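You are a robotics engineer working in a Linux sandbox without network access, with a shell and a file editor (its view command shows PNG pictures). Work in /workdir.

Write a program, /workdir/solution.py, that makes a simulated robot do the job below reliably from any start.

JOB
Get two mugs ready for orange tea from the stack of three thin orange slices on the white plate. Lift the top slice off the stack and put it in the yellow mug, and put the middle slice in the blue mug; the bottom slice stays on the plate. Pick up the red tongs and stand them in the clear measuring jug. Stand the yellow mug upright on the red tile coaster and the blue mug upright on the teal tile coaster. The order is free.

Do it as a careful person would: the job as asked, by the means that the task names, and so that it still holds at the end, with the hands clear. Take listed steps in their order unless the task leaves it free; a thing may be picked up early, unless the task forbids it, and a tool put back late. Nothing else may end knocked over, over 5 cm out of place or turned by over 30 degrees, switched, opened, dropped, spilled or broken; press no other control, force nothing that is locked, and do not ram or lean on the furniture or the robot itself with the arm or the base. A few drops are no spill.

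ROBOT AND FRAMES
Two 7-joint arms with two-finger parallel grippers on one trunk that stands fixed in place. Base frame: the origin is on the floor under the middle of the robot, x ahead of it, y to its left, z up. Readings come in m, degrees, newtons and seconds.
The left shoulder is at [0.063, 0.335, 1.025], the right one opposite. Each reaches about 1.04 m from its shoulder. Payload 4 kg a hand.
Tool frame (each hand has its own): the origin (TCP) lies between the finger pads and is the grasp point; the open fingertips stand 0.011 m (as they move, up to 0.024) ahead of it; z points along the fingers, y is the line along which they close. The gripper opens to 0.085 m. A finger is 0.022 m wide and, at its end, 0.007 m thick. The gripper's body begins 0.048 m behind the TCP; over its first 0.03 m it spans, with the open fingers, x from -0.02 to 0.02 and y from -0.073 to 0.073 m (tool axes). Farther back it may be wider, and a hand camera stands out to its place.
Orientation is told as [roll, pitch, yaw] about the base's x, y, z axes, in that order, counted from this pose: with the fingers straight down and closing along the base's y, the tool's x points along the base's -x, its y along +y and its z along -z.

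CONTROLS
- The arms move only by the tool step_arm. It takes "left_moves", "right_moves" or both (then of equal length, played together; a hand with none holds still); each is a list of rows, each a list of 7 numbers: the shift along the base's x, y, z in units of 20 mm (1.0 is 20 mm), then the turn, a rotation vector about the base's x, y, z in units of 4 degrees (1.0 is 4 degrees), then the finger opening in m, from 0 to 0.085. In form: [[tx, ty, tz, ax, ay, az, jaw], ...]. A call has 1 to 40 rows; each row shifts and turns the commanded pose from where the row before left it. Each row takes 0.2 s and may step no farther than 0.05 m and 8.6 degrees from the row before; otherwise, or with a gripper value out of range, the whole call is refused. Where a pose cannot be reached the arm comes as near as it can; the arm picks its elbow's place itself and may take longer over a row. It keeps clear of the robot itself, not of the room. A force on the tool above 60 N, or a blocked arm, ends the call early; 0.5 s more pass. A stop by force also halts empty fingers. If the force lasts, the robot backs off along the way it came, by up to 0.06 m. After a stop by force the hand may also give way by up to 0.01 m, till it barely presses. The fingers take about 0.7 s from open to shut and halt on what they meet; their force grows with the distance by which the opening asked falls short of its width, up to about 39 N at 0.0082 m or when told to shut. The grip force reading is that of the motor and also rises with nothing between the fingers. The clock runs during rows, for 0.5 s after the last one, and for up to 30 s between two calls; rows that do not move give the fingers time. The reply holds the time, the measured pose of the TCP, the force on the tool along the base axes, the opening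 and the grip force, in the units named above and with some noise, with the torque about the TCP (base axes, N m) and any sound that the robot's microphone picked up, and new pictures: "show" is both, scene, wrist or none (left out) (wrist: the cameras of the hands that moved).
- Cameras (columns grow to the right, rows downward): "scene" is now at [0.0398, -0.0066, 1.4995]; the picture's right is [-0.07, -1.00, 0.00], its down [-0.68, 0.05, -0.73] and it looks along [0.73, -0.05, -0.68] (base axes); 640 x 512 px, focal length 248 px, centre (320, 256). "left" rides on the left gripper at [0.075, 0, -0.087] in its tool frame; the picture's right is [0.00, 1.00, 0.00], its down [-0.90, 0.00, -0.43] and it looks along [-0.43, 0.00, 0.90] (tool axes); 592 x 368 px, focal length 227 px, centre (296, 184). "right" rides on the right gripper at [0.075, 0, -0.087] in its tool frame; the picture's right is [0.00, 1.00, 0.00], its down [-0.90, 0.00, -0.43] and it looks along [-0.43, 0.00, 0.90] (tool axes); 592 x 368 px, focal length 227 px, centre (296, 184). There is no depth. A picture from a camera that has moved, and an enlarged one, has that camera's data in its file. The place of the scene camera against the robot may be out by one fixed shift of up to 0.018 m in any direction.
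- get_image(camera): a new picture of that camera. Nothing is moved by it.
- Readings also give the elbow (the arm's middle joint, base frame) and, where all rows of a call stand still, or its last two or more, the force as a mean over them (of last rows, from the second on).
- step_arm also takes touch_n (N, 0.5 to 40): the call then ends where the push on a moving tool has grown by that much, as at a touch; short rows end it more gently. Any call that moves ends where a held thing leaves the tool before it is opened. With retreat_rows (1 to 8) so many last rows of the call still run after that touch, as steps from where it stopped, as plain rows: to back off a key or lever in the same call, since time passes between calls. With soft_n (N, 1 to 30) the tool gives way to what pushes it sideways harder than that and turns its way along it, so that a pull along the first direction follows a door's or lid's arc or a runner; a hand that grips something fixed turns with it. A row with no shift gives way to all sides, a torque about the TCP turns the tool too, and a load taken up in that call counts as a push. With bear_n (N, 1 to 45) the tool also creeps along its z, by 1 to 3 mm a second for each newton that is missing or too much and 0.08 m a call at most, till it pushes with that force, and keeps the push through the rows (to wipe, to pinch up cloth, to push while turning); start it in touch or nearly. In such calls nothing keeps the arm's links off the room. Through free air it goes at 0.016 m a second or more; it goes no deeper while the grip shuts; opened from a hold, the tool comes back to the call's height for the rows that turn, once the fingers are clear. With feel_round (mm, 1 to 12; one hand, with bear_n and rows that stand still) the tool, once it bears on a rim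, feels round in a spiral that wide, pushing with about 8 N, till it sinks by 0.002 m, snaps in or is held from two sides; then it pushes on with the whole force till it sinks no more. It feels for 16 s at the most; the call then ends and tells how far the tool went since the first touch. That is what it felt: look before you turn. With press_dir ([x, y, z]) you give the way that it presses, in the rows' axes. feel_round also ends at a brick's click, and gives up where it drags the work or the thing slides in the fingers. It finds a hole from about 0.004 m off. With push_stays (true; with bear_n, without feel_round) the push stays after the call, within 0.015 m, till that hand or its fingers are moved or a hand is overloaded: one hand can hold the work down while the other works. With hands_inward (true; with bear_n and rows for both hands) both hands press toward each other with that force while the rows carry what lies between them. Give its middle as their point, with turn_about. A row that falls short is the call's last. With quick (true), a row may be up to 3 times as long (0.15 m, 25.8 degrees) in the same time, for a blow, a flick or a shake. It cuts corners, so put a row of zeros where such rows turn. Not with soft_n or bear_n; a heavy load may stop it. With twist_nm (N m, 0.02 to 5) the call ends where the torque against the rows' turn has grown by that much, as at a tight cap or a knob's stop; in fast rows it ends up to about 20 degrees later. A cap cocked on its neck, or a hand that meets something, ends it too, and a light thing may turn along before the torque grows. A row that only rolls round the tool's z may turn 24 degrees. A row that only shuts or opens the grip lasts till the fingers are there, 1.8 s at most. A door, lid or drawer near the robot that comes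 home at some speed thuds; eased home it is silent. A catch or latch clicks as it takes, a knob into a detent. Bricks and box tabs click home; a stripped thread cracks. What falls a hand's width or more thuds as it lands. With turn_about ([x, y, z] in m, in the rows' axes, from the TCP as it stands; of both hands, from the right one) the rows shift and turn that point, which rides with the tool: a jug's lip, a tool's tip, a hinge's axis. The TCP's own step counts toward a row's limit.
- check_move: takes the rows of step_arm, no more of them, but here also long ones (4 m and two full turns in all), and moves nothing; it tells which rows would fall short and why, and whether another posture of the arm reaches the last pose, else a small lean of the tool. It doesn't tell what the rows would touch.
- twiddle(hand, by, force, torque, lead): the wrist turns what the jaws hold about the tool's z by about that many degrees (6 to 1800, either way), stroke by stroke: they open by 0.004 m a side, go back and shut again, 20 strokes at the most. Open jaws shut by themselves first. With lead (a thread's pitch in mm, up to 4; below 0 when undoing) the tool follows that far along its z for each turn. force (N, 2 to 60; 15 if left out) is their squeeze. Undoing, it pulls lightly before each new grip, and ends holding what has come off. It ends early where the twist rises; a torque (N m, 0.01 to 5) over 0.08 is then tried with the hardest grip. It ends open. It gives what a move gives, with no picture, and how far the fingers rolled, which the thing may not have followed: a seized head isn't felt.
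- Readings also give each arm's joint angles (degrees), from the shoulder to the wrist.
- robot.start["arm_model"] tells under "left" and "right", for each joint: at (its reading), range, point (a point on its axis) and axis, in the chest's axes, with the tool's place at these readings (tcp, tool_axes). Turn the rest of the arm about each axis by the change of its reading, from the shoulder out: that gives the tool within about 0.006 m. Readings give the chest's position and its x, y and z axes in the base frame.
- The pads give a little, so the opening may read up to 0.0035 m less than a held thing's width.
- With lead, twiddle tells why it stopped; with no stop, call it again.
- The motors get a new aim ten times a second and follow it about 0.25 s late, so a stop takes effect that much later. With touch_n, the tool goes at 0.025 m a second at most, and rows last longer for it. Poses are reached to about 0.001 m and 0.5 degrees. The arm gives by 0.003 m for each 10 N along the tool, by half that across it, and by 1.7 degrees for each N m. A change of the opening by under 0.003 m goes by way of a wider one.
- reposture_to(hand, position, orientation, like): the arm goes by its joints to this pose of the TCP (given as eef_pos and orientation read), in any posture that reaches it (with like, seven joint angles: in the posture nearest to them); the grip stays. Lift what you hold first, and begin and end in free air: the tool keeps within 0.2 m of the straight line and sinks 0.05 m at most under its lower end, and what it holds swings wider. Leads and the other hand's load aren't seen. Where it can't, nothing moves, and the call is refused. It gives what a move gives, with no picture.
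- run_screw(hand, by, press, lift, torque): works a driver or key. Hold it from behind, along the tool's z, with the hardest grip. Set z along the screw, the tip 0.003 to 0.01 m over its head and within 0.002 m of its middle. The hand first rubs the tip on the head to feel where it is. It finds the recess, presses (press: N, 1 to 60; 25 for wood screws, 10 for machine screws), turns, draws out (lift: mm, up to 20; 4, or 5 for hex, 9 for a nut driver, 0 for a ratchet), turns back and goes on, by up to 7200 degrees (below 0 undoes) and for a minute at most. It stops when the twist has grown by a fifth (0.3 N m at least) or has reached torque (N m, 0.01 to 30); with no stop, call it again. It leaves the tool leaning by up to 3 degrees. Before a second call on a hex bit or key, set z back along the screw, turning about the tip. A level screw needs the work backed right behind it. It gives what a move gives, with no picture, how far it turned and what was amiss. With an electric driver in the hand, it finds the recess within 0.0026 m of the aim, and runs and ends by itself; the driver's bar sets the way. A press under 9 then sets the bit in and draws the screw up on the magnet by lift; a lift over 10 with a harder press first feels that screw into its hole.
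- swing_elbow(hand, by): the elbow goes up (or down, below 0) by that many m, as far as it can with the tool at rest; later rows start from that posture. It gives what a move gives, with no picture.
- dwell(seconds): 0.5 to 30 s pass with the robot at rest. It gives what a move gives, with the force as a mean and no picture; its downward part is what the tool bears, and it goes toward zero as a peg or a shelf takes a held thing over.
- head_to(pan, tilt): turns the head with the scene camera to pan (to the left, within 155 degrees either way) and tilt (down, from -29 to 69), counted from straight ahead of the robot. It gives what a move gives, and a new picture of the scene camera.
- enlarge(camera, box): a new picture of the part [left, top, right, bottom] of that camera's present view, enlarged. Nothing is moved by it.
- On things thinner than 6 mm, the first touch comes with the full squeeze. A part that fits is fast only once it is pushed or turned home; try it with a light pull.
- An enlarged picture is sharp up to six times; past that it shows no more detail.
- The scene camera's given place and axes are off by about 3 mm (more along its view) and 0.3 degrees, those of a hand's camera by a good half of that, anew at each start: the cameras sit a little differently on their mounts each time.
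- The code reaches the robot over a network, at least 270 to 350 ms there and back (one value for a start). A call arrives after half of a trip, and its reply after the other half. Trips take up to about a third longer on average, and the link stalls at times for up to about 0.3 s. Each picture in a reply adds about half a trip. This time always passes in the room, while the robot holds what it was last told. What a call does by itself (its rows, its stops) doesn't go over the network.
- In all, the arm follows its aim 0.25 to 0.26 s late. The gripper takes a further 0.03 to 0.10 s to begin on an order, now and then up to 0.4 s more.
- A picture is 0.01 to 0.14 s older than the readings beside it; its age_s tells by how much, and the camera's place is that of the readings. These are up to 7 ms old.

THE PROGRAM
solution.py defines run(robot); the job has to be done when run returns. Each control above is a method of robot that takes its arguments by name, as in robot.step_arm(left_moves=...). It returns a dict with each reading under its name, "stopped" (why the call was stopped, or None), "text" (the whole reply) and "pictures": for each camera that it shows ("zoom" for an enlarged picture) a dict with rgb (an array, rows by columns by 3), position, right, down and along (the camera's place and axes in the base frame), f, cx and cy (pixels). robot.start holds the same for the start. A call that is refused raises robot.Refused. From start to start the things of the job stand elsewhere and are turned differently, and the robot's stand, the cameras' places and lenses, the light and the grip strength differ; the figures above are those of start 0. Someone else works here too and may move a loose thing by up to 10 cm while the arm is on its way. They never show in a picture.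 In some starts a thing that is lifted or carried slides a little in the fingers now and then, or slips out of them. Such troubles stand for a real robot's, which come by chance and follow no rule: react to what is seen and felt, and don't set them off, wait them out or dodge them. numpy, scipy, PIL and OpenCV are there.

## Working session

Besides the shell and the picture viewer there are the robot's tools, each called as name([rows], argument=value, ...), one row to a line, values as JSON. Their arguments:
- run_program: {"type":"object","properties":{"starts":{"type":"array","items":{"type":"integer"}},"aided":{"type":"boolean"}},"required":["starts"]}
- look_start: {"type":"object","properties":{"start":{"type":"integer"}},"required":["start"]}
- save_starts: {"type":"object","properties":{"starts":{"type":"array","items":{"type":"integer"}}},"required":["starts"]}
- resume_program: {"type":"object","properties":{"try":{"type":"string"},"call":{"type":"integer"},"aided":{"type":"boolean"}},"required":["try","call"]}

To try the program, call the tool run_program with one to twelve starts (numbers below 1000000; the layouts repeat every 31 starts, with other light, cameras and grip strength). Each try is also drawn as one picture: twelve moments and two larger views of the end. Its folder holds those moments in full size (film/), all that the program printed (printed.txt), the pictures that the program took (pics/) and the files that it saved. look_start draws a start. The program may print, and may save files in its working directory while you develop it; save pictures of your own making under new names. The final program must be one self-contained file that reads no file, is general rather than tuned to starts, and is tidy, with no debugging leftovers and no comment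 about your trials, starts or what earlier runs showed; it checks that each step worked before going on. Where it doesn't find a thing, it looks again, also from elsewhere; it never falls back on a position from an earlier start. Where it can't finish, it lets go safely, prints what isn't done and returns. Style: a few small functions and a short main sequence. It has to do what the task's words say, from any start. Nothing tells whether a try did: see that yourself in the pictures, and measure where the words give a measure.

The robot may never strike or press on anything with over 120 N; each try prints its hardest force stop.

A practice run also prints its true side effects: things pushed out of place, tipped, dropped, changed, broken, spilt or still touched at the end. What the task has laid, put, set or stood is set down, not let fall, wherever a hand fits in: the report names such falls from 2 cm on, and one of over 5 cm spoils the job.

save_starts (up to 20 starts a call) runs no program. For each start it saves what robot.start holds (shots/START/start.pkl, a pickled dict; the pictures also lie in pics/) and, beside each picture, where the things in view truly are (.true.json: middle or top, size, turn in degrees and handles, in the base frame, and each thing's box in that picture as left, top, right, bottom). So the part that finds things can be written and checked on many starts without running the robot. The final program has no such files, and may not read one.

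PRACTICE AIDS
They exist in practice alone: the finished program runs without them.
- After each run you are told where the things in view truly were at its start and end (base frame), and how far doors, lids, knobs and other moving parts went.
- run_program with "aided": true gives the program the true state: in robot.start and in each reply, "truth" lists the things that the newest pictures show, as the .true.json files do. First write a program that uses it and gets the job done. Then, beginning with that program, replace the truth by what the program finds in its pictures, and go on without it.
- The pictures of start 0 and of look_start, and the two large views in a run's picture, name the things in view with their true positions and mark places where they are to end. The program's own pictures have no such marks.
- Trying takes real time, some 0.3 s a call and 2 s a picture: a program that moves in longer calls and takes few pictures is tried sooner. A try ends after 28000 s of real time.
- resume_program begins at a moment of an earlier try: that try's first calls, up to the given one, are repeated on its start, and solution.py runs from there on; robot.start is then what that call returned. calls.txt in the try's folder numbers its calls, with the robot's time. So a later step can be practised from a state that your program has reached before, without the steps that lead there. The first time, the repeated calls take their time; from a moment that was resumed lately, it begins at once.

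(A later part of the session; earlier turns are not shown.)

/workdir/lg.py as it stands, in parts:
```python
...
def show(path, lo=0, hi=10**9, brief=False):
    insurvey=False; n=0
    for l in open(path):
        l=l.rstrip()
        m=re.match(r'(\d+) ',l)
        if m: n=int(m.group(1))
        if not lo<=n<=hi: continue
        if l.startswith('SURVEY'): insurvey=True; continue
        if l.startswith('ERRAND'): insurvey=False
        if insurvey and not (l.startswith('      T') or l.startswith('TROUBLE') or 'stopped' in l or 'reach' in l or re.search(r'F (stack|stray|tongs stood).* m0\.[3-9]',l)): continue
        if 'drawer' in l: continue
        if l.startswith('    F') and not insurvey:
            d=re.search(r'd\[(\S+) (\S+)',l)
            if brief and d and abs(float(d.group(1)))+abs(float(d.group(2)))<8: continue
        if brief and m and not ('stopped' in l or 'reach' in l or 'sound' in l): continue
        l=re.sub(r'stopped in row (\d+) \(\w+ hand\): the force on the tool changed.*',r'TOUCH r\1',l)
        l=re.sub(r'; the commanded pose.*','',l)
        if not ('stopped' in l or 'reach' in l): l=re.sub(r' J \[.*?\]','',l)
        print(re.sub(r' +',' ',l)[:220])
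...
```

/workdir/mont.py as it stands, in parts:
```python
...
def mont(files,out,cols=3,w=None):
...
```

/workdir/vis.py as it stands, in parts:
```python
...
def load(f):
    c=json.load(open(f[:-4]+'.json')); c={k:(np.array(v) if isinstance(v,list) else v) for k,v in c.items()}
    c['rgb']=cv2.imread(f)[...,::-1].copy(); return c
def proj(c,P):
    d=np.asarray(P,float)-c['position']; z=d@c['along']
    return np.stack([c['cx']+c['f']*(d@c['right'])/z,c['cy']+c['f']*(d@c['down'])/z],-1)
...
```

```bash
cd /workdir && sed -i "s/if 'drawer' in l: continue/if 'drawer' in l or 'rattan' in l: continue/" lg.py && python3 lg.py 007_start2 144 180 -b | grep -v PLAN| head -30; echo =======; python3 lg.py 007_start9 0 508 -b | grep -v "PLAN\|F stack\|END\|F stray" | head -120
```

```text
144 t445 l 19 touch [0.667 0.358 0.895] err [-0.7 -0.9 11.6] jaw 0.000 w 0.0109 g 24 F [-1 -0 -0] TOUCH r16
 T tongs [0.696, 0.375, 0.89] yaw -159.0 tilt 0 [0.875, 0.905] tool [24.3 -1.9 29.5]
 T tongs [0.701, 0.358, 0.89] yaw -151.0 tilt 0 [0.875, 0.905] tool [20.7 15.5 28.3]
END {}
 F stack [ 0.495 -0.3025 0.904 ] 0 m0.70 d[0.0 0.5 0.0] 0.6s
ERRAND the tongs in the jug
 T tongs [0.695, 0.371, 0.89] yaw -157.0 tilt 0 [0.875, 0.905] tool [27.3 -0.7 24.5]
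 T tongs [0.694, 0.373, 0.89] yaw -159.0 tilt 0 [0.875, 0.905] tool [27.4 -2.4 24.3]
 T tongs [0.695, 0.373, 0.929] yaw -159.0 tilt 0 [0.914, 0.944] tool [27.6 -2.2 24.8]
 PLACE [0.499 0.315 1.057] az-75 t58 xaz105
 T tongs [0.64, 0.363, 1.107] yaw -144.0 tilt 21 [1.05, 1.164] tool [27.5 -2.3 24.6]
 PLACE [0.501 0.317 1.057] az-75 t58 xaz105
 T tongs [0.498, 0.312, 1.186] yaw -100.0 tilt 73 [1.051, 1.32] tool [27.1 -2.2 24.2]
168 t521 l 39 touch [0.503 0.316 1.037] err [-0.1 1.8 20.2] jaw 0.000 w 0.0109 g 24 F [0 0 -2] TOUCH r36
 T tongs [0.502, 0.312, 1.02] yaw -98.0 tilt 72 [0.886, 1.155] tool [28.2 -1.9 24.1]
 T tongs [0.519, 0.316, 1.007] yaw -76.0 tilt 60 [0.882, 1.132] tool [39.1 15.6 31.3]
END {}
=======
 T orange slice [0.56, -0.264, 0.9] yaw 90.0 tilt 0 [0.896, 0.904]
 T mug [0.506, 0.269, 0.92] yaw 176.0 tilt 0 [0.875, 0.965]
 T orange slice [0.56, -0.264, 0.892] yaw 90.0 tilt 0 [0.888, 0.896]
 T mug [0.502, 0.018, 0.92] yaw -17.0 tilt 0 [0.875, 0.965]
 T tongs [0.735, 0.322, 0.89] yaw 5.0 tilt 0 [0.875, 0.905]
 T measuring jug [0.474, 0.435, 0.947] yaw 90.0 tilt 0 [0.875, 1.02]
 T tile coaster [0.857, -0.066, 0.879] yaw -50.0 tilt 0 [0.875, 0.883]
 T tile coaster [0.798, 0.098, 0.879] yaw 37.0 tilt 0 [0.875, 0.883]
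 T fruit plate [0.577, -0.234, 0.884] yaw 90.0 tilt 0 [0.875, 0.892]
 T orange slice [0.56, -0.264, 0.884] yaw 90.0 tilt 0 [0.88, 0.888]
ERRAND a slice in the yellow mug
17 t66 r 27 touch [ 0.565 -0.26 0.899] err [-0.5 -0.6 29.7] jaw 0.000 w 0.0001 g 20 F [-0 0 1] TOUCH r13
 TOP 0.0285
 T orange slice [0.559, -0.263, 0.924] yaw 90.0 tilt 0 [0.92, 0.928] tool [-8.7 -0.1 18.2]
 PLACE [0.522 0.267 1.006] az30 t34 xaz30
 T orange slice [0.563, 0.172, 0.989] yaw 92.0 tilt 20 [0.972, 1.007] tool [-8.6 0.2 19.1]
 PLACE [0.523 0.269 1.006] az30 t34 xaz30
 T orange slice [0.527, 0.27, 1.005] yaw 92.0 tilt 24 [0.985, 1.026] tool [-8.7 0.2 19.0]
 T orange slice [0.524, 0.27, 0.985] yaw 92.0 tilt 24 [0.965, 1.006] tool [-9.0 -0.0 18.9]
 T orange slice [0.524, 0.268, 0.885] yaw 96.0 tilt 0 [0.881, 0.889] tool [-65.9 1.1 101.3]
ERRAND a slice in the blue mug
49 t155 r 24 touch [ 0.561 -0.262 0.896] err [2.2 -2.6 23.6] jaw 0.000 w 0.0000 g 20 F [-1 0 0] TOUCH r13
 TOP 0.0208
 T orange slice [0.559, -0.264, 0.917] yaw 90.0 tilt 0 [0.913, 0.922] tool [-1.6 -0.1 18.2]
 PLACE [0.486 0.023 0.991] az0 t0 xaz0
 T orange slice [0.509, -0.081, 0.988] yaw 90.0 tilt 0 [0.984, 0.993] tool [-2.4 0.0 18.4]
 PLACE [0.486 0.023 0.991] az0 t0 xaz0
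60 t178 r 6 [0.486 0.023 1.011] err [19.1 -74.6 -2.9] jaw 0.052 w 0.0557 g 11 F [0 0 0] J [175 -54 94 73 54 97 -70] right hand out of reach, approached as far as the arm can: row 2 (row 2: joint 1 at its end (1 is at the
 T orange slice [0.503, -0.052, 0.991] yaw 90.0 tilt 0 [0.986, 0.995] tool [-1.6 -0.1 17.5]
TROUBLE the right arm was stopped or fell short
 T orange slice [0.56, -0.267, 0.917] yaw 90.0 tilt 0 [0.913, 0.921] tool [-2.0 -0.1 17.9]
62 t184 r 13 touch [ 0.561 -0.261 0.899] err [0.6 -2.4 11.2] jaw 0.052 w 0.0557 g 10 F [1 0 2] TOUCH r10
 T orange slice [0.56, -0.263, 0.892] yaw 90.0 tilt 0 [0.888, 0.896] tool [-1.6 -0.3 17.8]
ERRAND a slice in the blue mug
80 t240 r 24 touch [ 0.561 -0.262 0.896] err [0.9 -0.3 23.6] jaw 0.000 w 0.0000 g 20 F [1 0 1] TOUCH r14
 TOP 0.0207
 T orange slice [0.56, -0.264, 0.916] yaw 91.0 tilt 0 [0.912, 0.92] tool [-2.2 0.5 17.3]
 PLACE [0.486 0.023 0.991] az0 t0 xaz15
 T orange slice [0.511, -0.079, 0.99] yaw 91.0 tilt 0 [0.986, 0.994] tool [-1.3 -0.2 17.6]
 PLACE [0.484 0.025 0.991] az0 t0 xaz15
91 t262 r 6 [0.484 0.025 1.011] err [22.1 -76.5 -3.3] jaw 0.052 w 0.0554 g 9 F [0 0 -0] J [175 -56 90 73 58 99 -56] right hand out of reach, approached as far as the arm can: row 2 (row 2: joint 1 at its end (1 is at the
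 T orange slice [0.504, -0.052, 0.99] yaw 91.0 tilt 0 [0.986, 0.994] tool [-1.8 0.1 18.1]
TROUBLE the right arm was stopped or fell short
 T orange slice [0.562, -0.262, 0.915] yaw 95.0 tilt 0 [0.911, 0.919] tool [-1.4 -0.2 18.8]
93 t269 r 13 touch [ 0.56 -0.263 0.899] err [-0.7 0.1 11.2] jaw 0.052 w 0.0550 g 8 F [0 -0 1] TOUCH r11
 T orange slice [0.557, -0.264, 0.892] yaw 95.0 tilt 0 [0.888, 0.896] tool [-2.0 0.3 18.7]
ERRAND a slice in the blue mug
111 t323 r 23 touch [ 0.559 -0.263 0.898] err [0.1 -0.2 21.4] jaw 0.000 w 0.0001 g 21 F [0 0 1] TOUCH r13
 TOP 0.0207
 T orange slice [0.558, -0.262, 0.919] yaw 95.0 tilt 0 [0.915, 0.923] tool [-1.5 -0.5 17.9]
 PLACE [0.486 0.022 0.991] az0 t0 xaz-30
 T orange slice [0.509, -0.08, 0.986] yaw 90.0 tilt 0 [0.982, 0.99] tool [-1.8 0.4 21.4]
 PLACE [0.486 0.022 0.991] az0 t0 xaz-30
122 t346 r 6 [0.486 0.022 1.011] err [17.6 -72.7 -3.8] jaw 0.052 w 0.0550 g 9 F [1 -0 -0] J [175 -57 90 73 58 99 -102] right hand out of reach, approached as far as the arm can: row 2 (row 2: joint 1 at its end (1 is at 
 T orange slice [0.502, -0.05, 0.986] yaw 91.0 tilt 0 [0.982, 0.99] tool [-1.3 0.0 21.6]
TROUBLE the right arm was stopped or fell short
 T orange slice [0.559, -0.263, 0.914] yaw 90.0 tilt 0 [0.91, 0.918] tool [-1.4 0.3 21.1]
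124 t353 r 13 touch [ 0.558 -0.264 0.898] err [1.1 -0.3 15.1] jaw 0.052 w 0.0550 g 10 F [0 0 0] TOUCH r10
 T orange slice [0.558, -0.264, 0.892] yaw 90.0 tilt 0 [0.888, 0.896] tool [-1.1 -0.2 21.3]
ERRAND the yellow mug on the red coaster
 F tongs [0.7424 0.3091 0.875 ] 5 m0.66 d[4.2 -3.9 0.0] 0.7s
 T orange slice [0.525, 0.269, 0.915] yaw 96.0 tilt 0 [0.911, 0.919] tool [-47.1 0.3 45.4]
 T mug [0.507, 0.271, 0.95] yaw 176.0 tilt 0 [0.905, 0.995] tool [-33.5 -8.8 9.6]
 PLACE [ 0.857 -0.065 0.957] az28 t45 xaz28
 T orange slice [0.719, -0.001, 0.913] yaw 99.0 tilt 0 [0.909, 0.917] tool [-46.9 0.0 46.2]
 T mug [0.701, -0.001, 0.948] yaw 179.0 tilt 0 [0.903, 0.993] tool [-33.7 -8.1 10.0]
 PLACE [ 0.855 -0.066 0.957] az28 t45 xaz28
 T orange slice [0.853, -0.064, 0.913] yaw 100.0 tilt 0 [0.909, 0.917] tool [-47.0 -0.5 46.0]
 T mug [0.835, -0.064, 0.948] yaw 180.0 tilt 0 [0.903, 0.993] tool [-33.7 -8.7 9.8]
148 t426 r 14 touch [ 0.856 -0.068 0.942] err [-0.3 2.5 16.6] jaw 0.000 w 0.0790 g 30 F [-1 -1 -2] TOUCH r10
 T orange slice [0.854, -0.067, 0.893] yaw 100.0 tilt 0 [0.889, 0.897] tool [-47.4 -0.0 45.4]
 T mug [0.837, -0.067, 0.928] yaw 180.0 tilt 0 [0.883, 0.973] tool [-33.5 -7.8 9.9]
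ERRAND the yellow mug on the red coaster
TROUBLE there is no way to take the yellow mug to the red coaster
ERRAND the yellow mug on the red coaster
TROUBLE there is no way to take the yellow mug to the red coaster
ERRAND the blue mug on the teal coaster
 T mug [0.502, 0.019, 0.951] yaw -17.0 tilt 0 [0.906, 0.996] tool [-1.5 -6.1 29.3]
 PLACE [0.797 0.098 0.953] az-32 t35 xaz-32
 T mug [0.658, 0.052, 0.946] yaw -13.0 tilt 3 [0.897, 0.994] tool [-3.8 -6.2 33.3]
 PLACE [0.798 0.098 0.953] az-32 t35 xaz-32
 T mug [0.818, 0.09, 0.948] yaw -11.0 tilt 3 [0.899, 0.996] tool [-4.2 -6.1 33.0]
224 t645 l 15 touch [0.795 0.103 0.935] err [3.5 -7.2 22.6] jaw 0.000 w 0.0808 g 29 F [-1 0 -2] TOUCH r10
 T mug [0.815, 0.092, 0.929] yaw -11.0 tilt 3 [0.88, 0.977] tool [-4.1 -6.0 32.7]
 T mug [0.812, 0.092, 0.928] yaw -10.0 tilt 0 [0.883, 0.973] tool [-6.7 -4.6 32.1]
ERRAND the tongs in the jug
 T tongs [0.736, 0.311, 0.89] yaw 0.0 tilt 0 [0.875, 0.905] tool [59.4 -1.2 45.6]
 T tongs [0.736, 0.308, 0.89] yaw -2.0 tilt 0 [0.875, 0.905] tool [59.5 1.9 45.2]
 T tongs [0.737, 0.309, 0.931] yaw -2.0 tilt 0 [0.915, 0.946] tool [59.5 1.2 45.3]
 PLACE [0.473 0.451 1.08 ] az90 t48 xaz-90
 T tongs [0.615, 0.336, 1.092] yaw -27.0 tilt 29 [1.016, 1.167] tool [58.5 1.4 45.5]
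 PLACE [0.473 0.451 1.08 ] az90 t48 xaz-90
 T tongs [0.468, 0.452, 1.167] yaw -121.0 tilt 77 [1.031, 1.304] tool [57.1 2.1 52.4]
258 t751 l 38 touch [0.476 0.45 1.06 ] err [-0.0 0.3 32.0] jaw 0.000 w 0.0141 g 29 F [-1 0 -0] TOUCH r32
 T tongs [0.474, 0.451, 1.015] yaw -120.0 tilt 77 [0.878, 1.151] tool [56.9 1.8 51.3]
 T tongs [0.495, 0.457, 1.012] yaw -91.0 tilt 72 [0.879, 1.145] tool [55.2 -19.6 58.5]
ERRAND the tongs in the jug
TROUBLE there is no way to take the tongs to the jug
ERRAND the tongs in the jug
TROUBLE there is no way to take the tongs to the jug
ERRAND a slice in the blue mug
 F plate [ 0.578 -0.236 0.875] 0 m0.49 d[1.0 -8.0 0.0] 0.0s
329 t976 r 22 touch [ 0.55 -0.263 0.902] err [12.0 -0.9 20.3] jaw 0.000 w 0.0000 g 24 F [-0 0 1] TOUCH r12
 TOP 0.0209
 T orange slice [0.556, -0.266, 0.917] yaw 90.0 tilt 0 [0.913, 0.921] tool [-8.1 0.3 19.4]
 PLACE [0.79 0.093 1.013] az30 t44 xaz30
338 t994 r 17 [0.732 0.004 1.012] err [-0.5 2.0 -0.4] jaw 0.052 w 0.0517 g 0 F [1 1 -0] J [-134 -47 -127 68 -65 53 53] stopped in row 17 (right hand): the held thing left the tool
 T orange slice [0.733, 0.033, 0.879] yaw 70.0 tilt 0 [0.875, 0.883] tool [-67.7 -23.4 115.4]
TROUBLE the right arm was stopped or fell short
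 T orange slice [0.854, -0.067, 0.893] yaw 100.0 tilt 0 [0.889, 0.897] dist 0.42
ERRAND a slice in the blue mug
366 t1086 l 21 touch [0.729 0.03 0.893] err [-1.2 0.2 15.4] jaw 0.000 w 0.0000 g 24 F [-0 0 1] TOUCH r17
 TOP 0.0079
 T orange slice [0.734, 0.034, 0.904] yaw 70.0 tilt 0 [0.9, 0.908] tool [-7.3 0.5 20.8]
 PLACE [0.79 0.097 1.006] az15 t38 xaz15
 T orange slice [0.724, 0.033, 0.983] yaw 67.0 tilt 1 [0.978, 0.988] tool [-7.7 0.5 20.4]
 PLACE [0.79 0.097 1.006] az15 t38 xaz15
 T orange slice [0.797, 0.099, 1.005] yaw 55.0 tilt 8 [0.995, 1.015] tool [-7.5 0.5 20.4]
 T orange slice [0.797, 0.099, 0.986] yaw 55.0 tilt 8 [0.976, 0.995] tool [-6.8 0.1 20.2]
 T orange slice [0.794, 0.096, 0.893] yaw 56.0 tilt 0 [0.889, 0.897] tool [-66.7 2.3 91.2]
```

```bash
cd /workdir && python3 lg.py 007_start4 0 508 -b | grep -v "PLAN\|F stack\|F stray" | tail -n +10 | head -90
```

```text
 T orange slice [0.698, -0.46, 0.884] yaw 90.0 tilt 0 [0.88, 0.888] dist 0.42
ERRAND a slice in the yellow mug
17 t65 r 27 touch [ 0.702 -0.455 0.899] err [0.2 -0.9 29.3] jaw 0.000 w 0.0000 g 29 F [-0 1 2] TOUCH r14
 TOP 0.0284
 T orange slice [0.698, -0.461, 0.925] yaw 90.0 tilt 0 [0.921, 0.929] tool [-10.6 -0.0 16.5]
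 PLACE [ 0.594 -0.031 0.993] az45 t10 xaz45
 T orange slice [0.525, -0.115, 0.985] yaw 90.0 tilt 0 [0.981, 0.99] tool [-10.2 0.5 17.5]
 PLACE [ 0.594 -0.029 0.998] az60 t18 xaz60
 T orange slice [0.591, -0.031, 0.999] yaw 105.0 tilt 8 [0.99, 1.009] tool [-10.5 -0.3 17.2]
 T orange slice [0.592, -0.032, 0.979] yaw 105.0 tilt 8 [0.969, 0.989] tool [-10.0 -0.0 16.5]
 T orange slice [0.591, -0.032, 0.885] yaw 104.0 tilt 0 [0.881, 0.889] tool [-39.6 -1.0 106.0]
END {'rim': np.float32(0.38311014), 'inside': np.float32(1.0)}
ERRAND a slice in the blue mug
49 t154 r 22 touch [ 0.699 -0.46 0.898] err [1.9 0.2 21.1] jaw 0.000 w 0.0000 g 27 F [0 0 1] TOUCH r13
 TOP 0.0207
 T orange slice [0.698, -0.461, 0.916] yaw 90.0 tilt 0 [0.912, 0.92] tool [-1.6 0.2 16.8]
 PLACE [ 0.639 -0.168 0.995] az-30 t8 xaz-30
 T orange slice [0.532, -0.19, 0.998] yaw 90.0 tilt 8 [0.988, 1.007] tool [-2.5 -0.6 17.2]
 PLACE [ 0.639 -0.165 0.995] az-30 t8 xaz-30
 T orange slice [0.639, -0.164, 0.998] yaw 90.0 tilt 8 [0.988, 1.008] tool [-2.2 -0.9 17.6]
 T orange slice [0.639, -0.165, 0.977] yaw 90.0 tilt 8 [0.968, 0.987] tool [-2.3 -0.3 18.0]
 T orange slice [0.641, -0.166, 0.885] yaw 85.0 tilt 0 [0.881, 0.889] tool [-12.6 -0.6 109.3]
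END {'rim': np.float32(0.40609595), 'inside': np.float32(0.589619)}
ERRAND the blue mug on the teal coaster
 T orange slice [0.641, -0.168, 0.914] yaw 83.0 tilt 0 [0.91, 0.919] tool [-55.2 0.9 39.0]
 T mug [0.623, -0.164, 0.949] yaw 169.0 tilt 0 [0.904, 0.995] tool [-36.7 -6.8 4.9]
 PLACE [ 0.977 -0.226 0.96 ] az12 t54 xaz12
 T orange slice [0.837, -0.201, 0.915] yaw 83.0 tilt 0 [0.911, 0.919] tool [-54.5 -0.2 38.6]
 T mug [0.82, -0.198, 0.95] yaw 169.0 tilt 0 [0.904, 0.995] tool [-35.6 -6.6 5.1]
 F tongs [0.9959 0.2085 0.875 ] -130 m0.52 d[16.5 -31.4 0.0] 0.6s
 PLACE [ 0.978 -0.225 0.96 ] az12 t54 xaz12
 T orange slice [0.977, -0.225, 0.914] yaw 83.0 tilt 0 [0.91, 0.918] tool [-54.6 0.4 38.5]
 T mug [0.96, -0.221, 0.949] yaw 169.0 tilt 0 [0.903, 0.994] tool [-35.6 -7.1 5.1]
87 t259 r 13 touch [ 0.978 -0.225 0.947] err [-0.5 0.8 13.3] jaw 0.000 w 0.0806 g 37 F [-0 0 -1] TOUCH r10
 T orange slice [0.977, -0.225, 0.893] yaw 83.0 tilt 0 [0.889, 0.897] tool [-54.7 0.4 39.0]
 T mug [0.96, -0.222, 0.928] yaw 169.0 tilt 0 [0.883, 0.973] tool [-35.9 -6.1 5.4]
END {}
ERRAND the yellow mug on the red coaster
 T orange slice [0.591, -0.032, 0.915] yaw 104.0 tilt 0 [0.911, 0.919] tool [-57.2 -0.3 37.1]
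 T mug [0.597, -0.015, 0.95] yaw 70.0 tilt 0 [0.905, 0.995] tool [-19.1 -7.1 30.1]
 PLACE [ 0.932 -0.099 0.96 ] az32 t54 xaz32
 T orange slice [0.791, -0.072, 0.915] yaw 94.0 tilt 0 [0.911, 0.919] tool [-56.6 -0.1 37.6]
 T mug [0.799, -0.057, 0.95] yaw 61.0 tilt 0 [0.905, 0.996] tool [-19.2 -6.8 29.6]
 PLACE [ 0.933 -0.098 0.96 ] az32 t54 xaz32
 T orange slice [0.93, -0.098, 0.915] yaw 88.0 tilt 0 [0.911, 0.92] tool [-57.3 0.2 37.0]
 T mug [0.941, -0.083, 0.95] yaw 54.0 tilt 0 [0.905, 0.996] tool [-18.8 -6.6 30.3]
111 t332 r 14 touch [ 0.933 -0.1 0.945] err [2.0 1.9 16.1] jaw 0.000 w 0.0805 g 37 F [-1 0 -2] TOUCH r11
 T orange slice [0.932, -0.1, 0.893] yaw 88.0 tilt 0 [0.889, 0.897] tool [-56.6 -0.3 37.2]
 T mug [0.943, -0.086, 0.928] yaw 54.0 tilt 0 [0.883, 0.973] tool [-18.5 -6.3 30.1]
END {}
ERRAND the tongs in the jug
 T tongs [0.998, 0.212, 0.89] yaw -141.0 tilt 0 [0.875, 0.905] tool [10.5 29.3 58.8]
 T tongs [0.997, 0.213, 0.904] yaw -141.0 tilt 24 [0.875, 0.933] tool [20.5 34.5 48.8]
TROUBLE the tongs are not between the fingers
 T tongs [1.001, 0.207, 0.89] yaw -140.0 tilt 0 [0.875, 0.905] tool [8.6 34.8 60.9]
END {}
ERRAND the tongs in the jug
 T tongs [1.015, 0.197, 0.89] yaw -134.0 tilt 0 [0.875, 0.905] tool [-33.3 -29.5 77.2]
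 T tongs [1.015, 0.197, 0.904] yaw -136.0 tilt 25 [0.875, 0.934] tool [-42.5 -35.8 68.0]
 T tongs [1.014, 0.196, 0.944] yaw -136.0 tilt 25 [0.915, 0.974] tool [-41.5 -36.0 67.6]
 PLACE [0.535 0.211 1.103] az-60 t28 xaz-60
 T tongs [0.554, 0.095, 1.192] yaw -44.0 tilt 73 [1.057, 1.326] tool [-41.7 -36.3 67.4]
 F yellow mug [ 0.9409 -0.1031 0.875 ] 60 m0.69 d[4.0 7.0 0.0] 0.1s
 PLACE [0.535 0.211 1.103] az-60 t28 xaz-60
 T tongs [0.568, 0.236, 1.19] yaw -44.0 tilt 73 [1.056, 1.325] tool [-41.6 -36.6 68.6]
174 t538 l 39 touch [0.532 0.207 1.082] err [1.4 2.5 15.7] jaw 0.000 w 0.0053 g 35 F [-1 -0 -2] TOUCH r37
 T tongs [0.562, 0.232, 1.018] yaw -44.0 tilt 73 [0.884, 1.153] tool [-42.5 -36.1 67.4]
 T tongs [0.56, 0.226, 1.015] yaw -49.0 tilt 68 [0.884, 1.147] tool [-40.8 -31.3 71.5]
 T tongs [0.56, 0.229, 1.013] yaw -44.0 tilt 66 [0.884, 1.142] tool [-44.1 -32.9 72.0]
 T measuring jug [0.516, 0.225, 0.948] yaw -106.0 tilt 0 [0.875, 1.02] tool [-91.4 7.3 120.3]
 T tongs [0.557, 0.231, 1.008] yaw -44.0 tilt 61 [0.882, 1.134] dist 0.21
END {}
 F tongs stood [0.5185 0.2385 0.875 ] -105 m0.70 d[0.5 -1.5 0.0] 2.9s
 F tongs stood [0.519 0.2385 0.875 ] -105 m0.80 d[0.5 0.0 0.0] 6.3s
ERRAND the yellow mug on the red coaster
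TROUBLE there is no way to take the yellow mug to the red coaster
END {}
 F tongs stood [0.5185 0.2385 0.875 ] -105 m0.70 d[-0.5 0.0 0.0] 4.1s
 F tongs stood [0.5195 0.239 0.875 ] -105 m0.80 d[1.0 0.5 0.0] 9.8s
ERRAND the yellow mug on the red coaster
TROUBLE there is no way to take the yellow mug to the red coaster
END {}
 F tongs stood [0.519 0.2385 0.875 ] -105 m0.70 d[-0.5 -0.5 0.0] 3.8s
 F tongs stood [0.5195 0.2385 0.875 ] -105 m0.80 d[0.5 0.0 0.0] 8.4s
ERRAND the yellow mug on the red coaster
TROUBLE there is no way to take the yellow mug to the red coaster
END {}
 F tongs stood [0.519 0.239 0.875] -105 m0.69 d[-0.5 0.5 0.0] 4.7s
 F tongs stood [0.5195 0.239 0.875 ] -105 m0.79 d[0.5 0.0 0.0] 7.2s
ERRAND the yellow mug on the red coaster
```

```bash
cd /workdir && python3 lg.py 007_start4 230 508 | grep -v "PLAN\|F stack\|F stray" | tail -n 32 | head -20; grep -h "F yellow mug" runs/007_start4/log.txt | tail -22; grep -h "F yellow mug" runs/007_start9/log.txt | tail -42 | head -20;  grep -h "F tongs" runs/007_start9/log.txt | tail -12; ls runs/007_start9/pics | wc -l
```

```text
 File "solution.py", line 627, in travel
 self.move(*self.route(goal, boxes), step=0.022 if len(self.load) else 0.04)
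 ~~~~~~~~~^^^^^^^^^^^^^^^^^^^^^^^^^^^^^^^^^^^^^^^^^^^^^^^^^^^^^^^^^^^^^^^^^^
 File "solution.py", line 590, in move
 raise Trouble(f"the {self.side} arm was stopped or fell short")
<run_path>.Trouble: the right arm was stopped or fell short

During handling of the above exception, another exception occurred:

Traceback (most recent call last):
 File "solution.py", line 1131, in run
 try: _run(_Proxy(robot))
 ~~~~^^^^^^^^^^^^^^^
 File "solution.py", line 1064, in run
 errand.carry_out()
 ~~~~~~~~~~~~~~~~^^
 File "solution.py", line 1114, in g
 t = _time.process_time(); o = f(self, *a, **k)
 ~^^^^^^^^^^^^^^^
 File "solution.py", line 841, in carry_out
    F yellow mug [ 0.5925 -0.031   0.875 ] 120 m0.40 d[1.5 3.5 0.0] 0.1s
586
```

View /workdir/runs/007_start9/film.png

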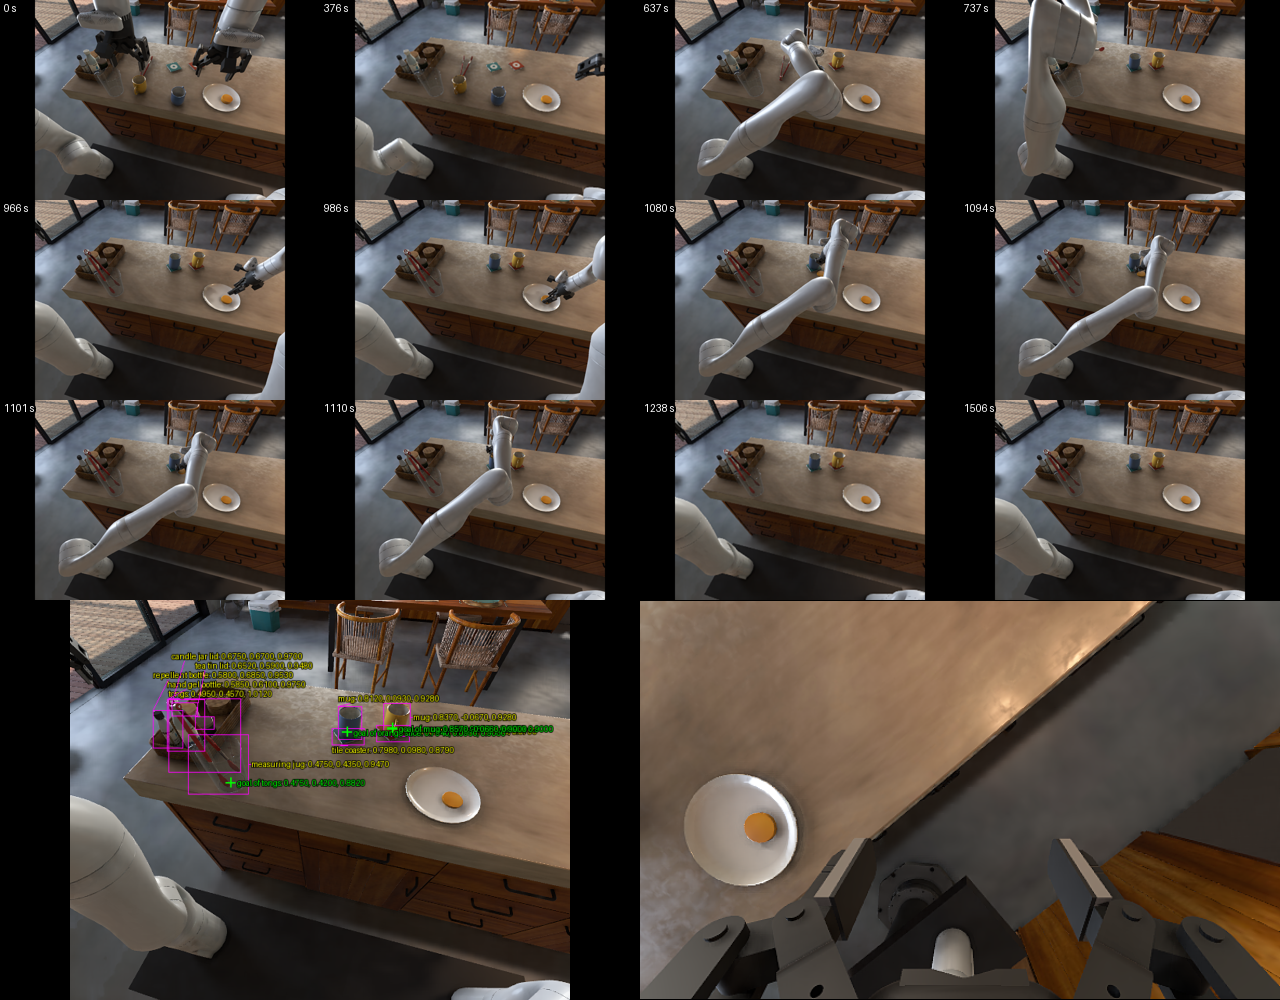

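```bash
cd /workdir && python3 lg.py 007_start4 122 165 | grep -v "F stack\|F stray\|mug\|coaster\|plate" | head -50; ls runs/007_start4/pics | head -20; ls runs/007_start4; head -5 runs/007_start4/calls.txt; cat mont.py; cat vis.py
```

```text
122 t362 r 10 [ 0.64 -0.22 1.22] err [0.8 0.8 -0.8] jaw 0.085 w 0.0853 g 0 F [0 -0 -1]
123 t364 r 1 [ 0.64 -0.22 1.22] err [0.7 0.6 -0.8] jaw 0.085 w 0.0853 g 0 F [-1 0 0]
124 t368 r 14 [ 0.35 -0.6 1.25] err [-2.0 -0.7 -0.5] jaw 0.085 w 0.0853 g 0 F [0 -1 1]
 F jug [0.518 0.2395 0.875 ] -105 m0.60 d[0.0 -0.5 0.0] 0.5s
 F tongs [0.9795 0.2389 0.875 ] -147 m0.96 d[-2.7 -6.1 0.0] 0.3s
 F tongs stood None 0 m0.00 0.0s
 F tray [0.706 0.372 0.875] 0 m0.77 d[0.0 0.0 0.0] 0.0s
125 t374 l 7 [0.42 0.46 1.25] err [2.3 1.4 0.6] jaw 0.085 w 0.0853 g 0 F [-1 -1 -0]
126 t375 l 1 [0.42 0.46 1.25] err [2.1 1.8 0.5] jaw 0.085 w 0.0853 g 0 F [1 0 -0]
127 t379 l 13 [0.46 0.02 1.25] err [2.5 0.5 -0.3] jaw 0.085 w 0.0853 g 0 F [0 -1 1]
128 t380 l 1 [0.46 0.02 1.25] err [2.4 0.9 -0.1] jaw 0.085 w 0.0853 g 0 F [0 -0 -0]
129 t385 l 16 [0.35 0.6 1.25] err [1.6 1.2 -0.1] jaw 0.085 w 0.0853 g 0 F [0 1 0]
130 t387 r 7 [ 0.42 -0.46 1.25] err [-0.6 1.0 -1.0] jaw 0.085 w 0.0853 g 0 F [-1 -0 -0]
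131 t388 r 1 [ 0.42 -0.46 1.25] err [-0.7 0.6 -1.0] jaw 0.085 w 0.0853 g 0 F [-1 0 0]
132 t392 r 13 [ 0.46 -0.02 1.25] err [-0.4 1.2 -0.2] jaw 0.085 w 0.0853 g 0 F [0 0 1]
133 t394 r 1 [ 0.46 -0.02 1.25] err [-0.1 0.8 -0.2] jaw 0.085 w 0.0853 g 0 F [0 0 -1]
134 t398 r 16 [ 0.35 -0.6 1.25] err [-1.0 1.7 0.8] jaw 0.085 w 0.0853 g 0 F [-0 -1 0]
 F jug [0.5185 0.24 0.875 ] -105 m0.94 d[0.5 0.5 0.0] 1.2s
 F tongs [0.9793 0.2393 0.875 ] -147 m0.96 d[-0.2 0.4 0.0] 0.6s
 F tongs stood None 0 m0.00 0.0s
 F tray [0.71 0.376 0.875] 0 m0.87 d[4.0 4.0 0.0] 0.0s
ERRAND the tongs in the jug
 PLAN left 4.00 [0.934 0.221 0.908] az11 t50 xaz55 0.3s
 PLAN right 210.58 [0.915 0.197 0.902] az33 t55 xaz33 0.3s
135 t412 l 21 [0.882 0.211 0.973] err [1.7 1.6 1.1] jaw 0.078 w 0.0783 g 0 F [-0 -0 0]
136 t414 l 1 [0.882 0.211 0.973] err [1.7 1.7 1.0] jaw 0.078 w 0.0783 g 0 F [0 0 0]
 F tongs [0.9786 0.2374 0.875 ] -147 m0.97 d[-0.7 -2.0 0.0] 0.3s
 PLAN left 4.00 [0.934 0.219 0.908] az11 t50 xaz55 0.2s
137 t417 l 5 [0.934 0.219 0.949] err [1.4 1.8 -1.1] jaw 0.078 w 0.0783 g 0 F [0 0 -0]
138 t420 l 8 touch [0.932 0.217 0.915] err [0.7 1.7 -0.4] jaw 0.078 w 0.0783 g 0 F [-0 0 -0]
139 t422 l 5 [0.932 0.217 0.909] err [2.0 1.5 -0.3] jaw 0.014 w 0.0140 g 0 F [0 1 -0]
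 T tongs [0.998, 0.212, 0.89] yaw -141.0 tilt 0 [0.875, 0.905] tool [10.5 29.3 58.8]
140 t424 l 2 [0.932 0.217 0.909] err [1.8 1.6 -1.1] jaw 0.000 w 0.0042 g 35 F [0 -0 0]
 T tongs [0.997, 0.213, 0.904] yaw -141.0 tilt 24 [0.875, 0.933] tool [20.5 34.5 48.8]
TROUBLE the tongs are not between the fingers
141 t426 l 2 [0.932 0.217 0.909] err [1.6 1.6 0.2] jaw 0.085 w 0.0853 g 0 F [-0 -0 1]
 T tongs [1.001, 0.207, 0.89] yaw -140.0 tilt 0 [0.875, 0.905] tool [8.6 34.8 60.9]
142 t430 l 14 [0.835 0.198 0.993] err [2.2 0.3 0.6] jaw 0.085 w 0.0853 g 0 F [0 -0 0]
143 t436 l 19 [0.35 0.6 1.25] err [1.5 1.4 1.4] jaw 0.085 w 0.0853 g 0 F [-0 -0 0]
END {}
ERRAND the tongs in the jug
 PLAN left 4.55 [0.93 0.176 0.908] az18 t50 xaz-118 0.2s
 PLAN right 209.97 [0.925 0.171 0.906] az24 t58 xaz70 0.2s
164 t504 l 27 [0.879 0.16 0.973] err [1.1 0.3 -0.7] jaw 0.085 w 0.0853 g 0 F [0 -1 -1]
165 t506 l 1 [0.879 0.16 0.973] err [1.1 0.8 0.2] jaw 0.085 w 0.0853 g 0 F [-0 -0 -0]
 F tongs [0.9941 0.2194 0.875 ] -141 m0.80 d[-1.5 1.1 0.0] 0.3s
 PLAN left 4.41 [0.928 0.177 0.908] az17 t50 xaz-119 0.2s
000_left.json
000_left.png
000_right.json
000_right.png
000_scene.json
000_scene.png
006_left.json
006_left.png
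009_left.json
009_left.png
013_right.json
013_right.png
015_right.json
015_right.png
018_scene.json
018_scene.png
019_right.json
019_right.png
020_scene.json
020_scene.png
calls.txt
film
film.png
log.txt
pics
printed.txt
solution.py
1 8.0 s step_arm
2 13.6 s step_arm
3 16.8 s step_arm
4 17.9 s step_arm
5 21.4 s step_arm
import sys,cv2,numpy as np
def mont(files,out,cols=3,w=None):
    ims=[]
    for f in files:
        im=cv2.imread(f) if isinstance(f,str) else f
        if w: im=cv2.resize(im,(w,int(im.shape[0]*w/im.shape[1])),interpolation=cv2.INTER_AREA if w<im.shape[1] else cv2.INTER_CUBIC)
        if isinstance(f,str): cv2.putText(im,'/'.join(f.split('/')[-3::2])[:-4],(4,14),0,0.45,(0,255,255),1)
        ims.append(im)
    H=max(i.shape[0] for i in ims); W=max(i.shape[1] for i in ims)
    rows=[]
    for r in range(0,len(ims),cols):
        h=max(i.shape[0] for i in ims[r:r+cols])
        row=np.zeros((h,W*cols,3),np.uint8)
        for j,i in enumerate(ims[r:r+cols]): row[:i.shape[0],j*W:j*W+i.shape[1]]=i
        rows.append(row)
    cv2.imwrite(out,np.vstack(rows))
if __name__=='__main__':
    mont(sys.argv[3:],sys.argv[1],int(sys.argv[2]))
import numpy as np, cv2, json, glob, pickle
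def load(f):
    c=json.load(open(f[:-4]+'.json')); c={k:(np.array(v) if isinstance(v,list) else v) for k,v in c.items()}
    c['rgb']=cv2.imread(f)[...,::-1].copy(); return c
def proj(c,P):
    d=np.asarray(P,float)-c['position']; z=d@c['along']
    return np.stack([c['cx']+c['f']*(d@c['right'])/z,c['cy']+c['f']*(d@c['down'])/z],-1)
def back(c,uv,z):
    uv=np.asarray(uv,float); d=c['along']+(uv[...,:1]-c['cx'])/c['f']*c['right']+(uv[...,1:]-c['cy'])/c['f']*c['down']
    return c['position']+d*(z-c['position'][2])/d[...,2:]
def ortho(c,ctr,z,half,res,yaw=0,img=None):
    hx,hy=(half,half) if np.isscalar(half) else half
    a=np.arange(-hx,hx+1e-9,res); b=np.arange(hy,-hy-1e-9,-res); A,B=np.meshgrid(a,b); t=np.radians(yaw)
    P=np.stack([ctr[0]+A*np.cos(t)-B*np.sin(t),ctr[1]+A*np.sin(t)+B*np.cos(t),A*0+z],-1)
    uv=(proj(c,P)-.5).astype(np.float32)
    return cv2.remap(c['rgb'] if img is None else img,uv[...,0],uv[...,1],cv2.INTER_CUBIC)
def grid(im,res,step=.01):
    im=im.copy(); h,w=im.shape[:2]; k=step/res
    for i in range(-40,41):
        col=(0,255,0) if i==0 else ((0,255,255) if i%5==0 else (255,255,255))
        x=int(round((w-1)/2+i*k)); y=int(round((h-1)/2+i*k))
        for j in range(-40,41):
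            yy=int(round((h-1)/2+j*k))
            if 0<=x<w and 0<=yy<h: cv2.circle(im,(x,yy),1 if (i%5 or j%5) else 2,(0,255,0) if i==0 or j==0 else (0,255,255),-1)
    return im
def truth(s):
    seen={}
    for c in ['scene','left','right']:
        for th in json.load(open(f'shots/{s}/pics/000_{c}.true.json'))['things']: seen[(th['name'],tuple(th['centre']))]=th
    return list(seen.values())
def unit(d): return np.array([np.cos(np.radians(d)),np.sin(np.radians(d))])
def things(T,pics=None):
    """truth list -> dict name -> (xy, yaw)"""
    out={}; mugs=[]; co=[]
    for t in T:
        c=np.array(t['centre'][:2]); n=t['name']; y=t.get('yaw',0)
        if n=='mug': mugs.append((c-.0180*unit(y),y))
        elif n=='tile coaster': co.append((c,y))
        elif n=='measuring jug': out['jug']=(c-.014*unit(y),y)
        elif n=='tongs': out['tongs']=(c-.0175*unit(y+90),y)
        elif n=='orange slice': out['slice']=(c,0)
        elif n=='hand gel bottle': out['gel']=(c,0)
    mugs.sort(key=lambda m:-m[0][1])
    out['mugs']=mugs; out['coasters']=co
    return out
def dataset():
    D=[]
    for d in sorted(glob.glob('shots/*'),key=lambda p:int(p.split('/')[1])):
        s=int(d.split('/')[1]); st=pickle.load(open(d+'/start.pkl','rb'))
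        for c,p in st['pictures'].items(): D.append((s,c,p,things(truth(s))))
    return D
def surveys():
    out=[]
    for d in sorted(glob.glob('runs/00[45]_*'),key=lambda p:int(p.split('start')[1])):
        T=things(json.load(open(d+'/truth.json'))); F=sorted(glob.glob(d+'/pics/*.png'))
        out.append((int(d.split('start')[1]),[(f.split('_')[-1][:-4],load(f)) for f in F],T))
    return out
```

```bash
cd /workdir && cat > crop.py <<'E'
import sys,glob,numpy as np,cv2
from vis import *
from mont import mont
def crops(files,P,half=.09,size=300):
    out=[]
    for f in files:
        c=load(f); d=np.array(P)-c['position']
        if d@c['along']<.03: continue
        u,v=proj(c,P); r=int(c['f']*half/np.linalg.norm(d))
        H,W=c['rgb'].shape[:2]
        if not(0<u<W and 0<v<H): continue
        im=cv2.copyMakeBorder(c['rgb'][...,::-1],r,r,r,r,0)[int(v):int(v)+2*r,int(u):int(u)+2*r]
        im=cv2.resize(im,(size,size),interpolation=cv2.INTER_CUBIC); cv2.putText(im,f.split('/')[1][3:]+' '+f.split('/')[-1][:-4],(3,12),0,.4,(0,255,255),1); out.append(im)
    return out
E
python3 - <<'E'
from crop import *
F=[f for f in sorted(glob.glob('runs/007_start0/pics/*right.png')) if 10<int(f.split('/')[-1][:3])<75]
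a=crops(F,(.563,-.41,.89))
F=[f for f in sorted(glob.glob('runs/007_start2/pics/*right.png')) if 10<int(f.split('/')[-1][:3])<70]
print(F)
b=crops(F,(.497,-.31,.9))[:4]+crops(F,(.436,.063,.95),.07)[-8:]
mont(a[:12]+b,'v/a.png',6)
E
```

```text
['runs/007_start2/pics/013_right.png', 'runs/007_start2/pics/015_right.png', 'runs/007_start2/pics/019_right.png', 'runs/007_start2/pics/025_right.png', 'runs/007_start2/pics/038_right.png', 'runs/007_start2/pics/040_right.png', 'runs/007_start2/pics/044_right.png', 'runs/007_start2/pics/050_right.png', 'runs/007_start2/pics/057_right.png', 'runs/007_start2/pics/060_right.png', 'runs/007_start2/pics/063_right.png']
```

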